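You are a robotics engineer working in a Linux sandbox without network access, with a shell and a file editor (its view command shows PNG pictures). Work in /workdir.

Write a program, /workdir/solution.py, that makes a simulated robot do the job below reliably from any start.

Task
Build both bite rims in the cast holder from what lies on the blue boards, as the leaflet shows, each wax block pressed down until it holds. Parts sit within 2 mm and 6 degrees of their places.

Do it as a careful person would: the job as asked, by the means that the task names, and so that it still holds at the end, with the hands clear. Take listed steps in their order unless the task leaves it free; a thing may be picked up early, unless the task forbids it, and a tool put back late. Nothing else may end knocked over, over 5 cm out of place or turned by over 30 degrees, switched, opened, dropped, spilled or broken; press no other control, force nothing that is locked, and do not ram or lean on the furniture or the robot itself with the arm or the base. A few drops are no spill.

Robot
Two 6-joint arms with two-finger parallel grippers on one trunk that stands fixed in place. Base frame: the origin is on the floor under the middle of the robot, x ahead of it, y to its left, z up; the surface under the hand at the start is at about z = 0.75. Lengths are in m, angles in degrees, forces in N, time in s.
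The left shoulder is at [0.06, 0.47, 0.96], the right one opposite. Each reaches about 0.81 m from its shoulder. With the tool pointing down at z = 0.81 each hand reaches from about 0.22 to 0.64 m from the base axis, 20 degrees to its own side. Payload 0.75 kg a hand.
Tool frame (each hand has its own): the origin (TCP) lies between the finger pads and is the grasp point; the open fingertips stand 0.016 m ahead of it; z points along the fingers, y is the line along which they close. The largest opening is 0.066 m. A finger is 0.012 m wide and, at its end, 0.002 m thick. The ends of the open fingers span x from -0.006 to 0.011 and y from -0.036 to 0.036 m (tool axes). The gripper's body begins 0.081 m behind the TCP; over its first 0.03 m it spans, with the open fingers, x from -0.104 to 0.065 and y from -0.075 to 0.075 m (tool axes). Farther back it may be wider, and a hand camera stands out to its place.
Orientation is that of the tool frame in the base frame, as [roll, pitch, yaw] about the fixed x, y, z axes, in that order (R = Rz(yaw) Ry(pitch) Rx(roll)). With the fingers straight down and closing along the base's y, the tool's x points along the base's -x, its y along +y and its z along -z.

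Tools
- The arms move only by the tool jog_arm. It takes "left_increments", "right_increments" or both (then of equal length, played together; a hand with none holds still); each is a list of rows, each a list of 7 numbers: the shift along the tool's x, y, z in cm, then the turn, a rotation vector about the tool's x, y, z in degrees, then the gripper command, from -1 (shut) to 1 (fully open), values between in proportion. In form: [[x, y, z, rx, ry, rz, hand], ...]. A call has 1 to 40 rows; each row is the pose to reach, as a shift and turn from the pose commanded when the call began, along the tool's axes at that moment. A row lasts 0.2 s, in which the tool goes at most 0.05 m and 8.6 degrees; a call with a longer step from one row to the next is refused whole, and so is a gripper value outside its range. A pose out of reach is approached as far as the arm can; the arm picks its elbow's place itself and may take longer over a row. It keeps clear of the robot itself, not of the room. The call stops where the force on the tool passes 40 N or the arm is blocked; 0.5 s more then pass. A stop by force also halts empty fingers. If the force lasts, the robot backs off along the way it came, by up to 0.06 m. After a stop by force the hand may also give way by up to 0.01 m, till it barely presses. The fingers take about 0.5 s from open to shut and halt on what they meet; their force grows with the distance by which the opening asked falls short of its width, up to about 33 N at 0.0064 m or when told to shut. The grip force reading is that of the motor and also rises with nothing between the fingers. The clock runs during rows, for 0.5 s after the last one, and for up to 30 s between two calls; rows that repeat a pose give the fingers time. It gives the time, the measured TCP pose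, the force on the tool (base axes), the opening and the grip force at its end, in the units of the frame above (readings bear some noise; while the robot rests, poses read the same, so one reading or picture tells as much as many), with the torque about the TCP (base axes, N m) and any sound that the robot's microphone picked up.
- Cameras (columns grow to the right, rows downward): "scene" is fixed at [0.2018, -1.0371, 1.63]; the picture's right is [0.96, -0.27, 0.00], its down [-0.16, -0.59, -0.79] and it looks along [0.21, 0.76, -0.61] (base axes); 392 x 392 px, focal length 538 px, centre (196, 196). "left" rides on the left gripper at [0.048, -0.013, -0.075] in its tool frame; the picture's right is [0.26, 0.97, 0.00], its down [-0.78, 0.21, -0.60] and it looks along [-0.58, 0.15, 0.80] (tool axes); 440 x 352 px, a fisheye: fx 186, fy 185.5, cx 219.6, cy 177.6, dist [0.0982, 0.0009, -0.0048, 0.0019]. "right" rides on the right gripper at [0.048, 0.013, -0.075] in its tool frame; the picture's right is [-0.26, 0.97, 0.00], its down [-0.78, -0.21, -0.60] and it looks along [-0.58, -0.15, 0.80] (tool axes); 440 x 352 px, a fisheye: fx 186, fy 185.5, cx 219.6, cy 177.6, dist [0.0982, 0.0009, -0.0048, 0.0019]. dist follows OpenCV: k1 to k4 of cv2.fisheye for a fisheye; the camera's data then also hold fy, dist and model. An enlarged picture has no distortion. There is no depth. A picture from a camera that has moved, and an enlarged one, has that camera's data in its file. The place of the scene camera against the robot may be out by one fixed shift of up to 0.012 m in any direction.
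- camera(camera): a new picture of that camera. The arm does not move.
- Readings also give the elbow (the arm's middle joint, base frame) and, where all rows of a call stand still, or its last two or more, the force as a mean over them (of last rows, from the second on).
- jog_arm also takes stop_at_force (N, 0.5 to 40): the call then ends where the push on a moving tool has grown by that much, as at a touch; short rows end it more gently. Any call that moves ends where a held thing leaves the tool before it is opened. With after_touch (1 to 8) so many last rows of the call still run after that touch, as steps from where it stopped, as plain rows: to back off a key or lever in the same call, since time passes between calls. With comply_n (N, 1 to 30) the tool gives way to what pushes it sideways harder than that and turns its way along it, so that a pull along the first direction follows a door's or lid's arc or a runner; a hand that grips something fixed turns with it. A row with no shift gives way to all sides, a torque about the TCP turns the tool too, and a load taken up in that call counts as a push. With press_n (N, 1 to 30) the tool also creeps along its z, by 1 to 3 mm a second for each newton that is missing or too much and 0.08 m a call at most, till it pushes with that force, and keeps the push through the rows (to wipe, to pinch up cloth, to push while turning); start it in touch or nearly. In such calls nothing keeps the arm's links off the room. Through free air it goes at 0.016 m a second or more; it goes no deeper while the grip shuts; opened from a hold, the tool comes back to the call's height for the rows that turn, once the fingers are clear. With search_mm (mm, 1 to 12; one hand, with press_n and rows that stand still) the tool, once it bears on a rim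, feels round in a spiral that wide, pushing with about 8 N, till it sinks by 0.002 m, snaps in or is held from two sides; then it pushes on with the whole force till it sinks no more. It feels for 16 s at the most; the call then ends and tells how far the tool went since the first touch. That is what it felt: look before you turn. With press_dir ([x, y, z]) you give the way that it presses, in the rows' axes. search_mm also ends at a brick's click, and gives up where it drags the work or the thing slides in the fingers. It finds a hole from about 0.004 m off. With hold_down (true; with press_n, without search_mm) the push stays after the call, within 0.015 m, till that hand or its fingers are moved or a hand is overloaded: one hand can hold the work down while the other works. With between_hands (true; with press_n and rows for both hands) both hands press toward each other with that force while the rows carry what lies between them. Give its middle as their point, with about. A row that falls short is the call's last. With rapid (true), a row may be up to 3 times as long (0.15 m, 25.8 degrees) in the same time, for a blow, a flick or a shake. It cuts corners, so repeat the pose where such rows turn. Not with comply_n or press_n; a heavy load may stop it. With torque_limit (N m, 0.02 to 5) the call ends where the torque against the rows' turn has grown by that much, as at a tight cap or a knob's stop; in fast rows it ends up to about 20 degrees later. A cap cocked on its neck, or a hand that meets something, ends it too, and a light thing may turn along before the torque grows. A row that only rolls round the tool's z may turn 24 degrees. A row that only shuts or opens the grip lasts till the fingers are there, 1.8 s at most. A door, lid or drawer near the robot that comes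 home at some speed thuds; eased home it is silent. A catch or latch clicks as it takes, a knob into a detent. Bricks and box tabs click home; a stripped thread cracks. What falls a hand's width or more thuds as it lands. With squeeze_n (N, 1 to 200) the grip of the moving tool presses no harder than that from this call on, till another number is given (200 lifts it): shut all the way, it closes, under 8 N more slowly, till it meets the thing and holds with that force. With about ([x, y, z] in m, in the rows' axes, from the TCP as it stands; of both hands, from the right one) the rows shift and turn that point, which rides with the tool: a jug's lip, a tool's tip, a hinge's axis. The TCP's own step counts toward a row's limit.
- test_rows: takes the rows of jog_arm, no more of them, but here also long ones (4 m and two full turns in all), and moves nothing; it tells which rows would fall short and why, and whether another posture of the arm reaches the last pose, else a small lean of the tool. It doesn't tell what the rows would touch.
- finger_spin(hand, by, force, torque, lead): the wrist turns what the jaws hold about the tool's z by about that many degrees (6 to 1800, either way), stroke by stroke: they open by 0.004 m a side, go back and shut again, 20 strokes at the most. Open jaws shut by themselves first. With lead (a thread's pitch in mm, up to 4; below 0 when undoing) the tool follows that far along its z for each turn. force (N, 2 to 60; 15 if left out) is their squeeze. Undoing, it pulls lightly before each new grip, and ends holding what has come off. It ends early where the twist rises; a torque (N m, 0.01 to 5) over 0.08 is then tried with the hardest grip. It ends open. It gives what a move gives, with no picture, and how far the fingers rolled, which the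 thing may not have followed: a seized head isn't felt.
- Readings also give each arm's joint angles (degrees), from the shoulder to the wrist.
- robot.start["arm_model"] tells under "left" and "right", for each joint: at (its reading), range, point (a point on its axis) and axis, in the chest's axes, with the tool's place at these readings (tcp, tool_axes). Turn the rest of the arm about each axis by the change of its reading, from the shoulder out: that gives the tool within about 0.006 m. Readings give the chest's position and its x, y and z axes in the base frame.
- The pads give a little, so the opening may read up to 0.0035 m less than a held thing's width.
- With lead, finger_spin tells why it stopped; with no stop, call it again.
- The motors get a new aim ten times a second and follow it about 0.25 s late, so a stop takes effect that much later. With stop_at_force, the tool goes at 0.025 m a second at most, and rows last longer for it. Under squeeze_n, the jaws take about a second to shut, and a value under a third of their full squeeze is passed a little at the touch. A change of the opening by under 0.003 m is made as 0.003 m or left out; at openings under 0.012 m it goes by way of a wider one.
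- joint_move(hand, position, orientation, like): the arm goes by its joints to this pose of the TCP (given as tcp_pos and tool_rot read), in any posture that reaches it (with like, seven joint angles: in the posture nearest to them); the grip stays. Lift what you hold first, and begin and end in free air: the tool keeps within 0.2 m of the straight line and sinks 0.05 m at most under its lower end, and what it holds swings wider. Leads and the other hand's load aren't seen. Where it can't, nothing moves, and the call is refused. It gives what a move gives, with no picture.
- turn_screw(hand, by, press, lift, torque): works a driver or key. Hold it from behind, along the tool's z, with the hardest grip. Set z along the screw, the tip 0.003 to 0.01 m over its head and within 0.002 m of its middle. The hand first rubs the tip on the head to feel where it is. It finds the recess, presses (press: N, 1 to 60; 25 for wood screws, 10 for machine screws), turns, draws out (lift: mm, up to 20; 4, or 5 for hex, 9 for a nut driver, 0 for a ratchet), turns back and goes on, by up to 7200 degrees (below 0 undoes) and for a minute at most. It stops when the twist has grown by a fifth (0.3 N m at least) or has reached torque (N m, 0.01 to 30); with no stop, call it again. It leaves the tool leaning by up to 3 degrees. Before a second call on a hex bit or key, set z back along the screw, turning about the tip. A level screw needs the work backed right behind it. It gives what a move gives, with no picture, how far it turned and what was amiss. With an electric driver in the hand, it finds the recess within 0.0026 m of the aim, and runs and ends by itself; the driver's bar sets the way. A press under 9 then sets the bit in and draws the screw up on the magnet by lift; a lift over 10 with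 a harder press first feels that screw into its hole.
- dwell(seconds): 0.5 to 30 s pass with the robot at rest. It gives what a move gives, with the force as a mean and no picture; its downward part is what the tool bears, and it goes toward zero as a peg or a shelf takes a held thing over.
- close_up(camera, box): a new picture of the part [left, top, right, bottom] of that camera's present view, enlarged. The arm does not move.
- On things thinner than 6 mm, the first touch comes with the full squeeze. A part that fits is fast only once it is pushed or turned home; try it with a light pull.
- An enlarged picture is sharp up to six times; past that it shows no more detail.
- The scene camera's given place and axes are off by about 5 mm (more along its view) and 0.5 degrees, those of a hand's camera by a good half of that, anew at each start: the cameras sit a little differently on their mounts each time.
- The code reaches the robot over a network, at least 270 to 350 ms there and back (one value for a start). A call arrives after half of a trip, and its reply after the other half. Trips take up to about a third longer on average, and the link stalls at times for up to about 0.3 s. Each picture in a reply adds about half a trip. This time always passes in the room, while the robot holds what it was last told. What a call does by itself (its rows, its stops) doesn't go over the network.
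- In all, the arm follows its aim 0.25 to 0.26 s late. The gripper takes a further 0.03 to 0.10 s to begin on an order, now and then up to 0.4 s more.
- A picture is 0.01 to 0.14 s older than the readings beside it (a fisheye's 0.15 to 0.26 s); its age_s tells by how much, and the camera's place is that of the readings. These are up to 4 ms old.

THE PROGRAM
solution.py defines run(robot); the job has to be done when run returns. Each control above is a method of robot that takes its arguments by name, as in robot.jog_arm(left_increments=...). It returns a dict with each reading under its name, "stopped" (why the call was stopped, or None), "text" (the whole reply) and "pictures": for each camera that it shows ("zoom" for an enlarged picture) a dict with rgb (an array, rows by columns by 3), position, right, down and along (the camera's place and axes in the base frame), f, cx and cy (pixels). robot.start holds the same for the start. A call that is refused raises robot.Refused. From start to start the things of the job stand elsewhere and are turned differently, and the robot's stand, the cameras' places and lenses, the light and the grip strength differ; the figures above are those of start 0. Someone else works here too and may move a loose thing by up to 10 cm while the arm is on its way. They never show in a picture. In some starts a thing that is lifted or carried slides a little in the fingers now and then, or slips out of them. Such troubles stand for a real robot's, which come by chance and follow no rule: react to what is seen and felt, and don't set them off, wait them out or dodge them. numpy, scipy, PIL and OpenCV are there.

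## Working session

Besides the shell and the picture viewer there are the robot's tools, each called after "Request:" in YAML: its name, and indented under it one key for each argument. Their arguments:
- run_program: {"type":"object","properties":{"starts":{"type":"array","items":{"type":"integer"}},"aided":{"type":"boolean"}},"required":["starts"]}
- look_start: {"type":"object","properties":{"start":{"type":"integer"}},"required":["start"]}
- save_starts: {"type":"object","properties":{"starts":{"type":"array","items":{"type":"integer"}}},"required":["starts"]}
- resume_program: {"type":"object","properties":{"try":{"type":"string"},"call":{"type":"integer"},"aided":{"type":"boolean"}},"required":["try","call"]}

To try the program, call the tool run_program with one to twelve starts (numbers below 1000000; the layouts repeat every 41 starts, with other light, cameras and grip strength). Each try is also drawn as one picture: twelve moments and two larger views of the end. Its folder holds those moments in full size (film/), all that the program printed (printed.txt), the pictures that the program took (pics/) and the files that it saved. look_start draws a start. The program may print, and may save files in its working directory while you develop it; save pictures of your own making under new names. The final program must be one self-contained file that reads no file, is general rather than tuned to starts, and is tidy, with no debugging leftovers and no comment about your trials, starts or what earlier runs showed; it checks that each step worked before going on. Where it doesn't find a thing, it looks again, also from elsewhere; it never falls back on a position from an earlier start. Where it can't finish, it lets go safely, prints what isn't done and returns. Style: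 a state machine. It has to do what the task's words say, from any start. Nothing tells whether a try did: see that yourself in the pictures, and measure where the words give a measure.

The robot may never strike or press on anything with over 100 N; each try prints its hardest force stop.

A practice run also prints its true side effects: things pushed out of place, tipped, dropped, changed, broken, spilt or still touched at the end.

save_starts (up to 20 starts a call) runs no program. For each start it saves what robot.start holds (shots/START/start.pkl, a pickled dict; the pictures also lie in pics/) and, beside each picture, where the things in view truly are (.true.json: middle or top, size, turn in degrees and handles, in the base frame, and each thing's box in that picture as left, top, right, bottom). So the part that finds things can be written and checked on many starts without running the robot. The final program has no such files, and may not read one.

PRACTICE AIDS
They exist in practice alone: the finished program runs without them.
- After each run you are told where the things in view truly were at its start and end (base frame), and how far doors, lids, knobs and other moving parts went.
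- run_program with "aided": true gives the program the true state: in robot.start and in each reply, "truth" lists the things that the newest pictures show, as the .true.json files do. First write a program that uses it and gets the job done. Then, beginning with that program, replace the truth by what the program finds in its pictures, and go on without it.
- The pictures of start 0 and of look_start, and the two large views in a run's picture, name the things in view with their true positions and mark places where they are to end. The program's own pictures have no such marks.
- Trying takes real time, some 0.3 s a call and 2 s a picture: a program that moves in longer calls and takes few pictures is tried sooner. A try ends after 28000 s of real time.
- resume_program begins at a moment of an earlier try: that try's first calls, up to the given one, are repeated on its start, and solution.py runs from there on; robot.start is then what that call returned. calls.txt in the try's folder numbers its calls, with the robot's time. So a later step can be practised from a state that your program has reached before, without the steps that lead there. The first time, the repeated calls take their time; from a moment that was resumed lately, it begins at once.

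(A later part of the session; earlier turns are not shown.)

View /workdir/view/a.png

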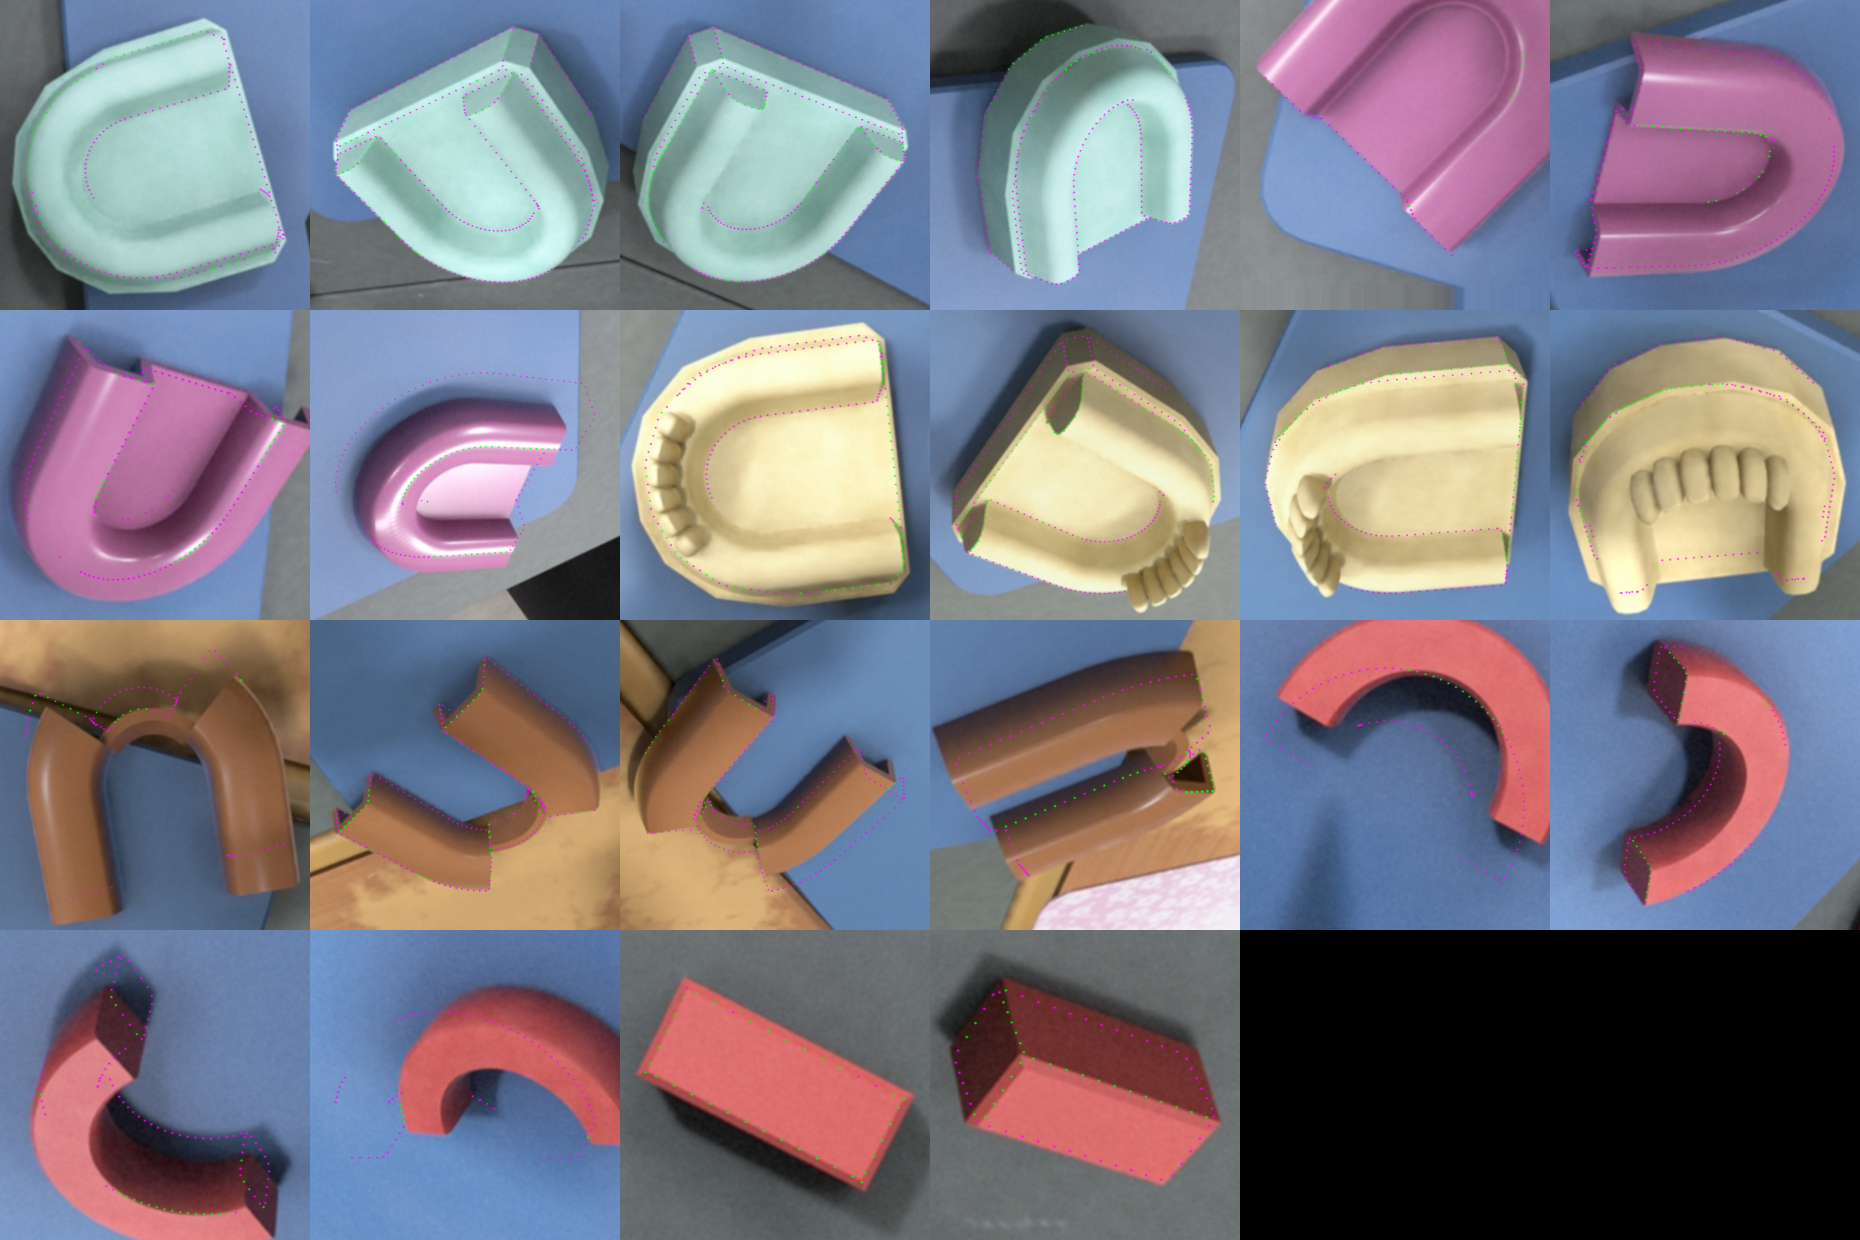

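```bash
cd /workdir && ls -la . src dev runs view | head -120 && wc -l src/* dev/*.py
```

```text
.:
total 44
drwxr-xr-x  9 agent agent 4096 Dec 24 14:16 .
drwxr-xr-x 22 root  root  4096 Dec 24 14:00 ..
drwxr-xr-x  2 agent agent 4096 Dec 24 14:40 dev
drwxr-xr-x  2 agent agent 4096 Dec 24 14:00 pics
drwxr-xr-x 14 agent agent 4096 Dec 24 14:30 runs
drwxr-xr-x 22 agent agent 4096 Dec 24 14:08 shots
-rw-r--r--  1 agent agent 7563 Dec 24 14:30 solution.py
drwxr-xr-x  2 agent agent 4096 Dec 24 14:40 src
drwxr-xr-x  3 agent agent 4096 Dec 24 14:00 start0
drwxr-xr-x  2 agent agent 4096 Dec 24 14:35 view

dev:
total 76
drwxr-xr-x 2 agent agent 4096 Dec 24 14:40 .
drwxr-xr-x 9 agent agent 4096 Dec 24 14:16 ..
-rw-r--r-- 1 agent agent  538 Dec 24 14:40 colour0.py
-rw-r--r-- 1 agent agent  879 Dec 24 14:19 exp2.py
-rw-r--r-- 1 agent agent  728 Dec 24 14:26 exp3.py
-rw-r--r-- 1 agent agent 2571 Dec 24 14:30 exp4.py
-rw-r--r-- 1 agent agent 1758 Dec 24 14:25 fitj.py
-rw-r--r-- 1 agent agent 3435 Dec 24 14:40 fitmodel.py
-rw-r--r-- 1 agent agent 1078 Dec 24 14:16 kin0.py
-rw-r--r-- 1 agent agent 4992 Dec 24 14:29 lib0.py
-rw-r--r-- 1 agent agent 4199 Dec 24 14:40 models_p.py
-rw-r--r-- 1 agent agent  504 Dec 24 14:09 mont.py
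-rw-r--r-- 1 agent agent 2260 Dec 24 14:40 params.json
-rw-r--r-- 1 agent agent 1330 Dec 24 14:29 plot.py
-rw-r--r-- 1 agent agent  868 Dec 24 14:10 tile.py
-rw-r--r-- 1 agent agent  261 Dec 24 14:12 truth.py
-rw-r--r-- 1 agent agent 1416 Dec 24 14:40 vis.py

runs:
total 56
drwxr-xr-x 14 agent agent 4096 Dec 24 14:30 .
drwxr-xr-x  9 agent agent 4096 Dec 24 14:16 ..
drwxr-xr-x  3 agent agent 4096 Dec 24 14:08 002_start1
drwxr-xr-x  4 agent agent 4096 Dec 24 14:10 003_start2
drwxr-xr-x  4 agent agent 4096 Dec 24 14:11 004_start2
drwxr-xr-x  4 agent agent 4096 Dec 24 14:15 005_start2
drwxr-xr-x  4 agent agent 4096 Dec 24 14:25 006_start16
drwxr-xr-x  4 agent agent 4096 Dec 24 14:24 006_start8
drwxr-xr-x  4 agent agent 4096 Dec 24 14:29 007_start0
drwxr-xr-x  4 agent agent 4096 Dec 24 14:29 007_start1
drwxr-xr-x  4 agent agent 4096 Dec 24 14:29 007_start3
drwxr-xr-x  4 agent agent 4096 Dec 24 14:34 008_start12
drwxr-xr-x  4 agent agent 4096 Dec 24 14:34 008_start14
drwxr-xr-x  4 agent agent 4096 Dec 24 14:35 008_start15

src:
total 32
drwxr-xr-x 2 agent agent 4096 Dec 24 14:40 .
drwxr-xr-x 9 agent agent 4096 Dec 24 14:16 ..
-rw-r--r-- 1 agent agent  102 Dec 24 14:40 0_head.py
-rw-r--r-- 1 agent agent 1613 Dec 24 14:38 a_geometry.py
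-rw-r--r-- 1 agent agent 3373 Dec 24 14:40 b_mesh.py
-rw-r--r-- 1 agent agent 1591 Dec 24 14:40 d_picture.py
-rw-r--r-- 1 agent agent 7324 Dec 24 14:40 e_fit.py

view:
total 17708
drwxr-xr-x 2 agent agent    4096 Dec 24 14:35 .
drwxr-xr-x 9 agent agent    4096 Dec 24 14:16 ..
-rw-r--r-- 1 agent agent 2059464 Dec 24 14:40 a.png
-rw-r--r-- 1 agent agent 1068634 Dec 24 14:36 above.png
-rw-r--r-- 1 agent agent 2396838 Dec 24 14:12 leaflet.png
-rw-r--r-- 1 agent agent 3160725 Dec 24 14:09 m1.png
-rw-r--r-- 1 agent agent 2627048 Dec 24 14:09 m2.png
-rw-r--r-- 1 agent agent 2322130 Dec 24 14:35 p12.png
-rw-r--r-- 1 agent agent 1887907 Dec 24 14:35 p14.png
-rw-r--r-- 1 agent agent 2592709 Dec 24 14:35 p15.png
    7 src/0_head.py
   64 src/a_geometry.py
   66 src/b_mesh.py
   32 src/d_picture.py
  144 src/e_fit.py
    7 dev/colour0.py
   19 dev/exp2.py
   17 dev/exp3.py
   42 dev/exp4.py
   32 dev/fitj.py
   51 dev/fitmodel.py
   22 dev/kin0.py
   90 dev/lib0.py
   62 dev/models_p.py
   10 dev/mont.py
   21 dev/plot.py
   16 dev/tile.py
    8 dev/truth.py
   21 dev/vis.py
  731 total
```

```bash
cd /workdir && cat src/0_head.py src/a_geometry.py src/b_mesh.py src/d_picture.py src/e_fit.py
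```

```text
import itertools
import math
from dataclasses import dataclass, field

import cv2
import numpy as np

# ------------------------------------------------------------------ geometry

MM = 1e-3
UP = np.array([0.0, 0.0, 1.0])


def rot(axis, degrees):
    """Rotation about x (0), y (1) or z (2)."""
    c, s = math.cos(math.radians(degrees)), math.sin(math.radians(degrees))
    return np.array(([[1, 0, 0], [0, c, -s], [0, s, c]],
                     [[c, 0, s], [0, 1, 0], [-s, 0, c]],
                     [[c, -s, 0], [s, c, 0], [0, 0, 1]])[axis], float)


def pose(position=(0, 0, 0), rotation=None):
    T = np.eye(4)
    T[:3, 3] = position
    if rotation is not None:
        T[:3, :3] = rotation
    return T


def inv(T):
    return pose(-T[:3, :3].T @ T[:3, 3], T[:3, :3].T)


def apply(T, points):
    return np.asarray(points) @ T[:3, :3].T + T[:3, 3]


def twist(T):
    """Shift and rotation vector (radians) of a pose."""
    return np.r_[T[:3, 3], cv2.Rodrigues(np.ascontiguousarray(T[:3, :3]))[0].ravel()]


def untwist(v):
    return pose(v[:3], cv2.Rodrigues(np.array(v[3:6], float))[0])


def shifted(T, shift):
    return pose(T[:3, 3] + shift, T[:3, :3])


def unit(v):
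    return v / np.maximum(np.linalg.norm(v, axis=-1, keepdims=True), 1e-12)


def yaw_of(T):
    return math.degrees(math.atan2(T[1, 0] - T[0, 1], T[0, 0] + T[1, 1]))


def tilt_of(T):
    return math.degrees(math.acos(np.clip(T[2, 2], -1, 1)))


def angle_of(T):
    return math.degrees(math.acos(np.clip((np.trace(T[:3, :3]) - 1) / 2, -1, 1)))


def spread(shift_mm, turn_degrees):
    """Standard deviations of a pose, as a twist."""
    return np.r_[np.ones(3) * shift_mm * MM, np.radians(np.ones(3) * turn_degrees)]


# ------------------------------------------------------------------ meshes

class Shape:
    """Triangles that can hide things, and points on the edges that a camera can see."""

    SPACING = 2 * MM

    def __init__(self):
        self.triangles = np.zeros((0, 3, 3))
        self.ends = np.zeros((0, 2, 3))
        self.sides = np.zeros((0, 2, 3))
        self.sharp = np.zeros(0, bool)
        self.paint = np.zeros(0, "U8")

    def loft(self, sections, paint, crease=35, ring=False, smooth=False):
        """Adds the solid through these sections (mm). A smooth one has creases only at its ends."""
        sections = np.asarray(sections, float) * MM
        n, k = sections.shape[:2]
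        quads = [(i * k + j, i * k + (j + 1) % k, (i + 1) % n * k + (j + 1) % k, (i + 1) % n * k + j)
                 for i in range(n if ring else n - 1) for j in range(k)]
        for j in range(0 if ring else (k - 1) // 2):
            cap = (j, k - 1 - j, k - 2 - j, j + 1)
            quads += [cap, tuple((n - 1) * k + c for c in cap[::-1])]
        faces = np.array([t for a, b, c, d in quads for t in ((a, b, c), (a, c, d)) if len(set(t)) == 3])
        points = sections.reshape(-1, 3)
        if np.linalg.det(points[faces]).sum() < 0:
            faces = faces[:, ::-1]
        corners = points[faces]
        normals = unit(np.cross(corners[:, 1] - corners[:, 0], corners[:, 2] - corners[:, 0]))
        self.triangles = np.r_[self.triangles, corners]
        if paint:
            owner = {(f[i], f[(i + 1) % 3]): m for m, f in enumerate(faces) for i in range(3)}
            drawn = sorted({tuple(sorted((q[i - 1], q[i]))) for q in quads for i in range(4) if q[i - 1] != q[i]})
            edges = np.array([(a, b, owner[a, b], owner[b, a]) for a, b in drawn])
            sides = normals[edges[:, 2:]]
            sharp = (sides[:, 0] * sides[:, 1]).sum(1) < math.cos(math.radians(crease))
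            if smooth:
                sharp &= edges[:, 0] // k == edges[:, 1] // k
            self.add_edges(points[edges[:, :2]], sides, sharp, paint)
        return self

    def disc(self, x, y, z, radius, paint):
        """Adds a painted dot (mm); its rim counts as an outline seen from above."""
        a = np.linspace(0, 2 * np.pi, 25)
        rim = np.c_[x + radius * np.cos(a), y + radius * np.sin(a), z + 0 * a] * MM
        self.add_edges(np.stack([rim[:-1], rim[1:]], 1), np.tile([UP, -UP], (24, 1, 1)), np.zeros(24, bool), paint)
        return self

    def add_edges(self, ends, sides, sharp, paint):
        self.ends, self.sides = np.r_[self.ends, ends], np.r_[self.sides, sides]
        self.sharp, self.paint = np.r_[self.sharp, sharp], np.r_[self.paint, [paint] * len(sharp)]

    def done(self):
        run = self.ends[:, 1] - self.ends[:, 0]
        length = np.linalg.norm(run, axis=1)
        count = np.ceil(length / self.SPACING).astype(int)
        self.edge = np.repeat(np.arange(len(count)), count)
        self.share = np.concatenate([(np.arange(c) + 0.5) / c for c in count])
        self.points = self.ends[self.edge, 0] + run[self.edge] * self.share[:, None]
        self.steps = (run / count[:, None])[self.edge]
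        self.corners = np.unique(self.triangles.reshape(-1, 3).round(6), axis=0)
        self.low, self.high = self.corners.min(0), self.corners.max(0)
        self.middle = (self.low + self.high) / 2
        return self


# ------------------------------------------------------------------ pictures

class Picture:
    """A camera picture, plain or fisheye, with its colours balanced by `gain`."""

    def __init__(self, shot, gain=1.0):
        self.rgb = cv2.GaussianBlur(shot["rgb"].astype(np.float32) * np.float32(gain), (0, 0), 0.7)
        self.f, self.centre = shot["f"], np.array([shot["cx"], shot["cy"]]) - 0.5
        self.focal = np.array([shot["f"], shot.get("fy", shot["f"])])
        self.dist = shot.get("dist") if shot.get("model") == "fisheye" else None
        u, _, vt = np.linalg.svd(np.c_[shot["right"], shot["down"], shot["along"]])
        self.T = pose(shot["position"], u @ vt)

    def project(self, points):
        """Pixels of points given in the camera's frame."""
        side, depth = points[..., :2], points[..., 2:]
        if self.dist is None:
            return self.centre + self.focal * side / np.maximum(depth, 1e-4)
        angle = np.arctan2(np.linalg.norm(side, axis=-1, keepdims=True), depth)
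        return self.centre + self.focal * unit(side) * angle * np.polyval([*self.dist[::-1], 1], angle ** 2)

    def shows(self, points, border=3):
        pixels = self.project(points)
        inside = ((pixels > border) & (pixels < np.array(self.rgb.shape[1::-1]) - 1 - border)).all(-1)
        return inside & (unit(points)[..., 2] > 0.47)

    def sample(self, grid):
        """Colours at a grid of points."""
        return cv2.remap(self.rgb, self.project(grid).astype(np.float32), None, cv2.INTER_LINEAR,
                         borderMode=cv2.BORDER_REPLICATE)


# ------------------------------------------------------------------ fitting shapes to edges

@dataclass(eq=False)
class Body:
    """A shape and its pose in the camera's frame. A fixed one only hides others."""
    shape: Shape
    T: np.ndarray
    fixed: bool = False
    score: float = 0.0
    seen: float = 0.0
    doubt: np.ndarray = None


@dataclass
class Link:
    """Expects `body` at `offset` in the frame of `anchor` (None: the camera), within `sigma`."""
    anchor: Body
    body: Body
    offset: np.ndarray
    sigma: np.ndarray


def hidden(points, triangles, margin=0.5 * MM):
    """Which points (camera frame) lie behind one of the triangles."""
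    a, b, c = triangles.astype(np.float32).transpose(1, 0, 2)
    normal = np.cross(b - a, c - a)
    reach = (normal * a).sum(1)
    front = reach < 0
    a, b, c, normal, reach = a[front], b[front], c[front], normal[front], reach[front]
    near = (points - margin * unit(points)).astype(np.float32)
    behind = near @ normal.T < reach
    for p, q in ((a, b), (b, c), (c, a)):
        behind &= near @ np.cross(p, q).T <= 0
    return behind.any(1)


class Outline:
    """The visible edge points of a body, each with the line across the edge along which to search."""

    def __init__(self, body, triangles, pictures):
        shape, T = body.shape, body.T
        facing = np.einsum("nij,nj->ni", shape.sides, inv(T)[:3, 3] - shape.ends[:, 0]) > 0
        contour = facing[:, 0] != facing[:, 1]
        index = np.flatnonzero((contour | (shape.sharp & facing.all(1)))[shape.edge])
        points = apply(T, shape.points[index])
        across = np.cross(unit(points), shape.steps[index] @ T[:3, :3].T)
        length = np.linalg.norm(across, axis=1)
        across = unit(across) * np.where(facing[shape.edge[index], 0], -1, 1)[:, None]
        source = np.full(len(index), -1)
        for n, picture in sorted(enumerate(pictures), key=lambda item: item[1].f):
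            source[picture.shows(points)] = n
        keep = (source >= 0) & (length > 0.2 * MM)
        keep[keep] = ~hidden(points[keep] + 0.15 * MM * across[keep], triangles)
        self.body, self.index, self.source = body, index[keep], source[keep]
        self.points, self.across, self.length = points[keep], across[keep], length[keep]
        self.contour, self.paint = contour[shape.edge[self.index]], shape.paint[shape.edge[self.index]]

    def scan(self, pictures, reach):
        """Rates every place on the search lines as the edge: a step in colour, with the body's paint inside."""
        self.pixel = np.linalg.norm(self.points, axis=1) / np.array([p.f for p in pictures])[self.source]
        step = np.maximum(0.7 * self.pixel, reach / 24)
        half = min(int(reach / step.min()), 24) + 5
        self.offsets = step[:, None] * np.arange(-half, half + 1)
        lines = self.points[:, None] + self.offsets[..., None] * self.across[:, None]
        colours = np.zeros(lines.shape, np.float32)
        for n, picture in enumerate(pictures):
            if (self.source == n).any():
                colours[self.source == n] = picture.sample(lines[self.source == n])
        own = np.zeros(self.offsets.shape, np.float32)
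        for paint in set(self.paint):
            own[self.paint == paint] = likeness(colours[self.paint == paint], paint)
        light = np.log(colours + 20)
        change = np.roll(light, -1, 1) - np.roll(light, 1, 1)
        grey = change.mean(2, keepdims=True)
        slope = np.sqrt(grey[..., 0] ** 2 + 3 * ((change - grey) ** 2).sum(2))
        before, after = np.roll(slope, 1, 1), np.roll(slope, -1, 1)
        peak = (slope >= before) & (slope > after)
        self.offsets += peak * step[:, None] * 0.5 * (after - before) / np.maximum(2 * slope - before - after, 1e-6)
        inside = np.maximum(np.roll(own, 2, 1), np.roll(own, 3, 1))
        outside = np.minimum(np.roll(own, -2, 1), np.roll(own, -3, 1))
        fits = inside * np.where(self.contour[:, None], 1 - 0.75 * outside, 0.6 * outside)
        self.rating = peak * slope ** 2 / (slope ** 2 + 0.12 ** 2) * (0.02 + fits)
        self.rating[:, :3] = self.rating[:, -3:] = 0

    def misses(self, width):
        """How far each point is from its likeliest edge now, how sure that edge is, and its variance."""
        now = apply(self.body.T, self.body.shape.points[self.index])
        gap = self.offsets - ((now - self.points) * self.across).sum(1, keepdims=True)
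        odds = self.rating * np.exp(-0.5 * (gap / np.hypot(width, 0.6 * self.pixel[:, None])) ** 2)
        total = odds.sum(1) + 1e-9
        miss = (odds * gap).sum(1) / total
        variance = (odds * (gap - miss[:, None]) ** 2).sum(1) / total
        return miss, total / (total + 0.15), variance + (0.15 * MM) ** 2 + (0.4 * self.pixel) ** 2 + (width / 4) ** 2

    def equations(self, width):
        miss, sure, variance = self.misses(width)
        across = self.across @ self.body.T[:3, :3]
        slopes = np.c_[across, np.cross(self.body.shape.points[self.index], across)]
        return slopes, miss, sure / variance * self.length / (6 * MM)


def adjoint(T):
    R, (x, y, z) = T[:3, :3], T[:3, 3]
    return np.block([[R, np.array([[0, -z, y], [z, 0, -x], [-y, x, 0]]) @ R], [np.zeros((3, 3)), R]])


def fit(pictures, bodies, links, widths=(2, 1, 0.5, 0.3)):
    """Moves the free bodies until their edges lie on those in the pictures, searching ever nearer (mm)."""
    free = [body for body in bodies if not body.fixed]
    slot = {body: slice(6 * n, 6 * n + 6) for n, body in enumerate(free)}
    for width in np.array(widths) * MM:
        triangles = np.concatenate([apply(body.T, body.shape.triangles) for body in bodies])
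        outlines = [Outline(body, triangles, pictures) for body in free]
        outlines = [outline for outline in outlines if len(outline.index) > 3]
        for outline in outlines:
            outline.scan(pictures, 2.5 * width)
        for _ in range(4):
            H, g = np.diag(np.tile(spread(100, 90) ** -2, len(free))), np.zeros(6 * len(free))
            for outline in outlines:
                slopes, miss, weight = outline.equations(width)
                H[slot[outline.body], slot[outline.body]] += slopes.T * weight @ slopes
                g[slot[outline.body]] += slopes.T @ (weight * miss)
            for link in links:
                between = link.body.T if link.anchor is None else inv(link.anchor.T) @ link.body.T
                slopes = np.zeros((6, len(g)))
                if link.body in slot:
                    slopes[:, slot[link.body]] = np.eye(6)
                if link.anchor in slot:
                    slopes[:, slot[link.anchor]] = -adjoint(inv(between))
                H += slopes.T / link.sigma ** 2 @ slopes
                g -= slopes.T @ (twist(inv(link.offset) @ between) / link.sigma ** 2)
            change = np.linalg.solve(H, g)
            for body in free:
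                body.T = body.T @ untwist(change[slot[body]])
    doubt = np.linalg.inv(H)
    for body in free:
        body.score, body.seen, body.doubt = 0.0, 0.0, doubt[slot[body], slot[body]]
    for outline in outlines:
        weight = outline.length * np.where(outline.contour, 1, 0.3)
        outline.body.seen = weight.sum()
        outline.body.score = float(weight @ outline.misses(0.3 * MM)[1] / weight.sum())
    return outlines
```

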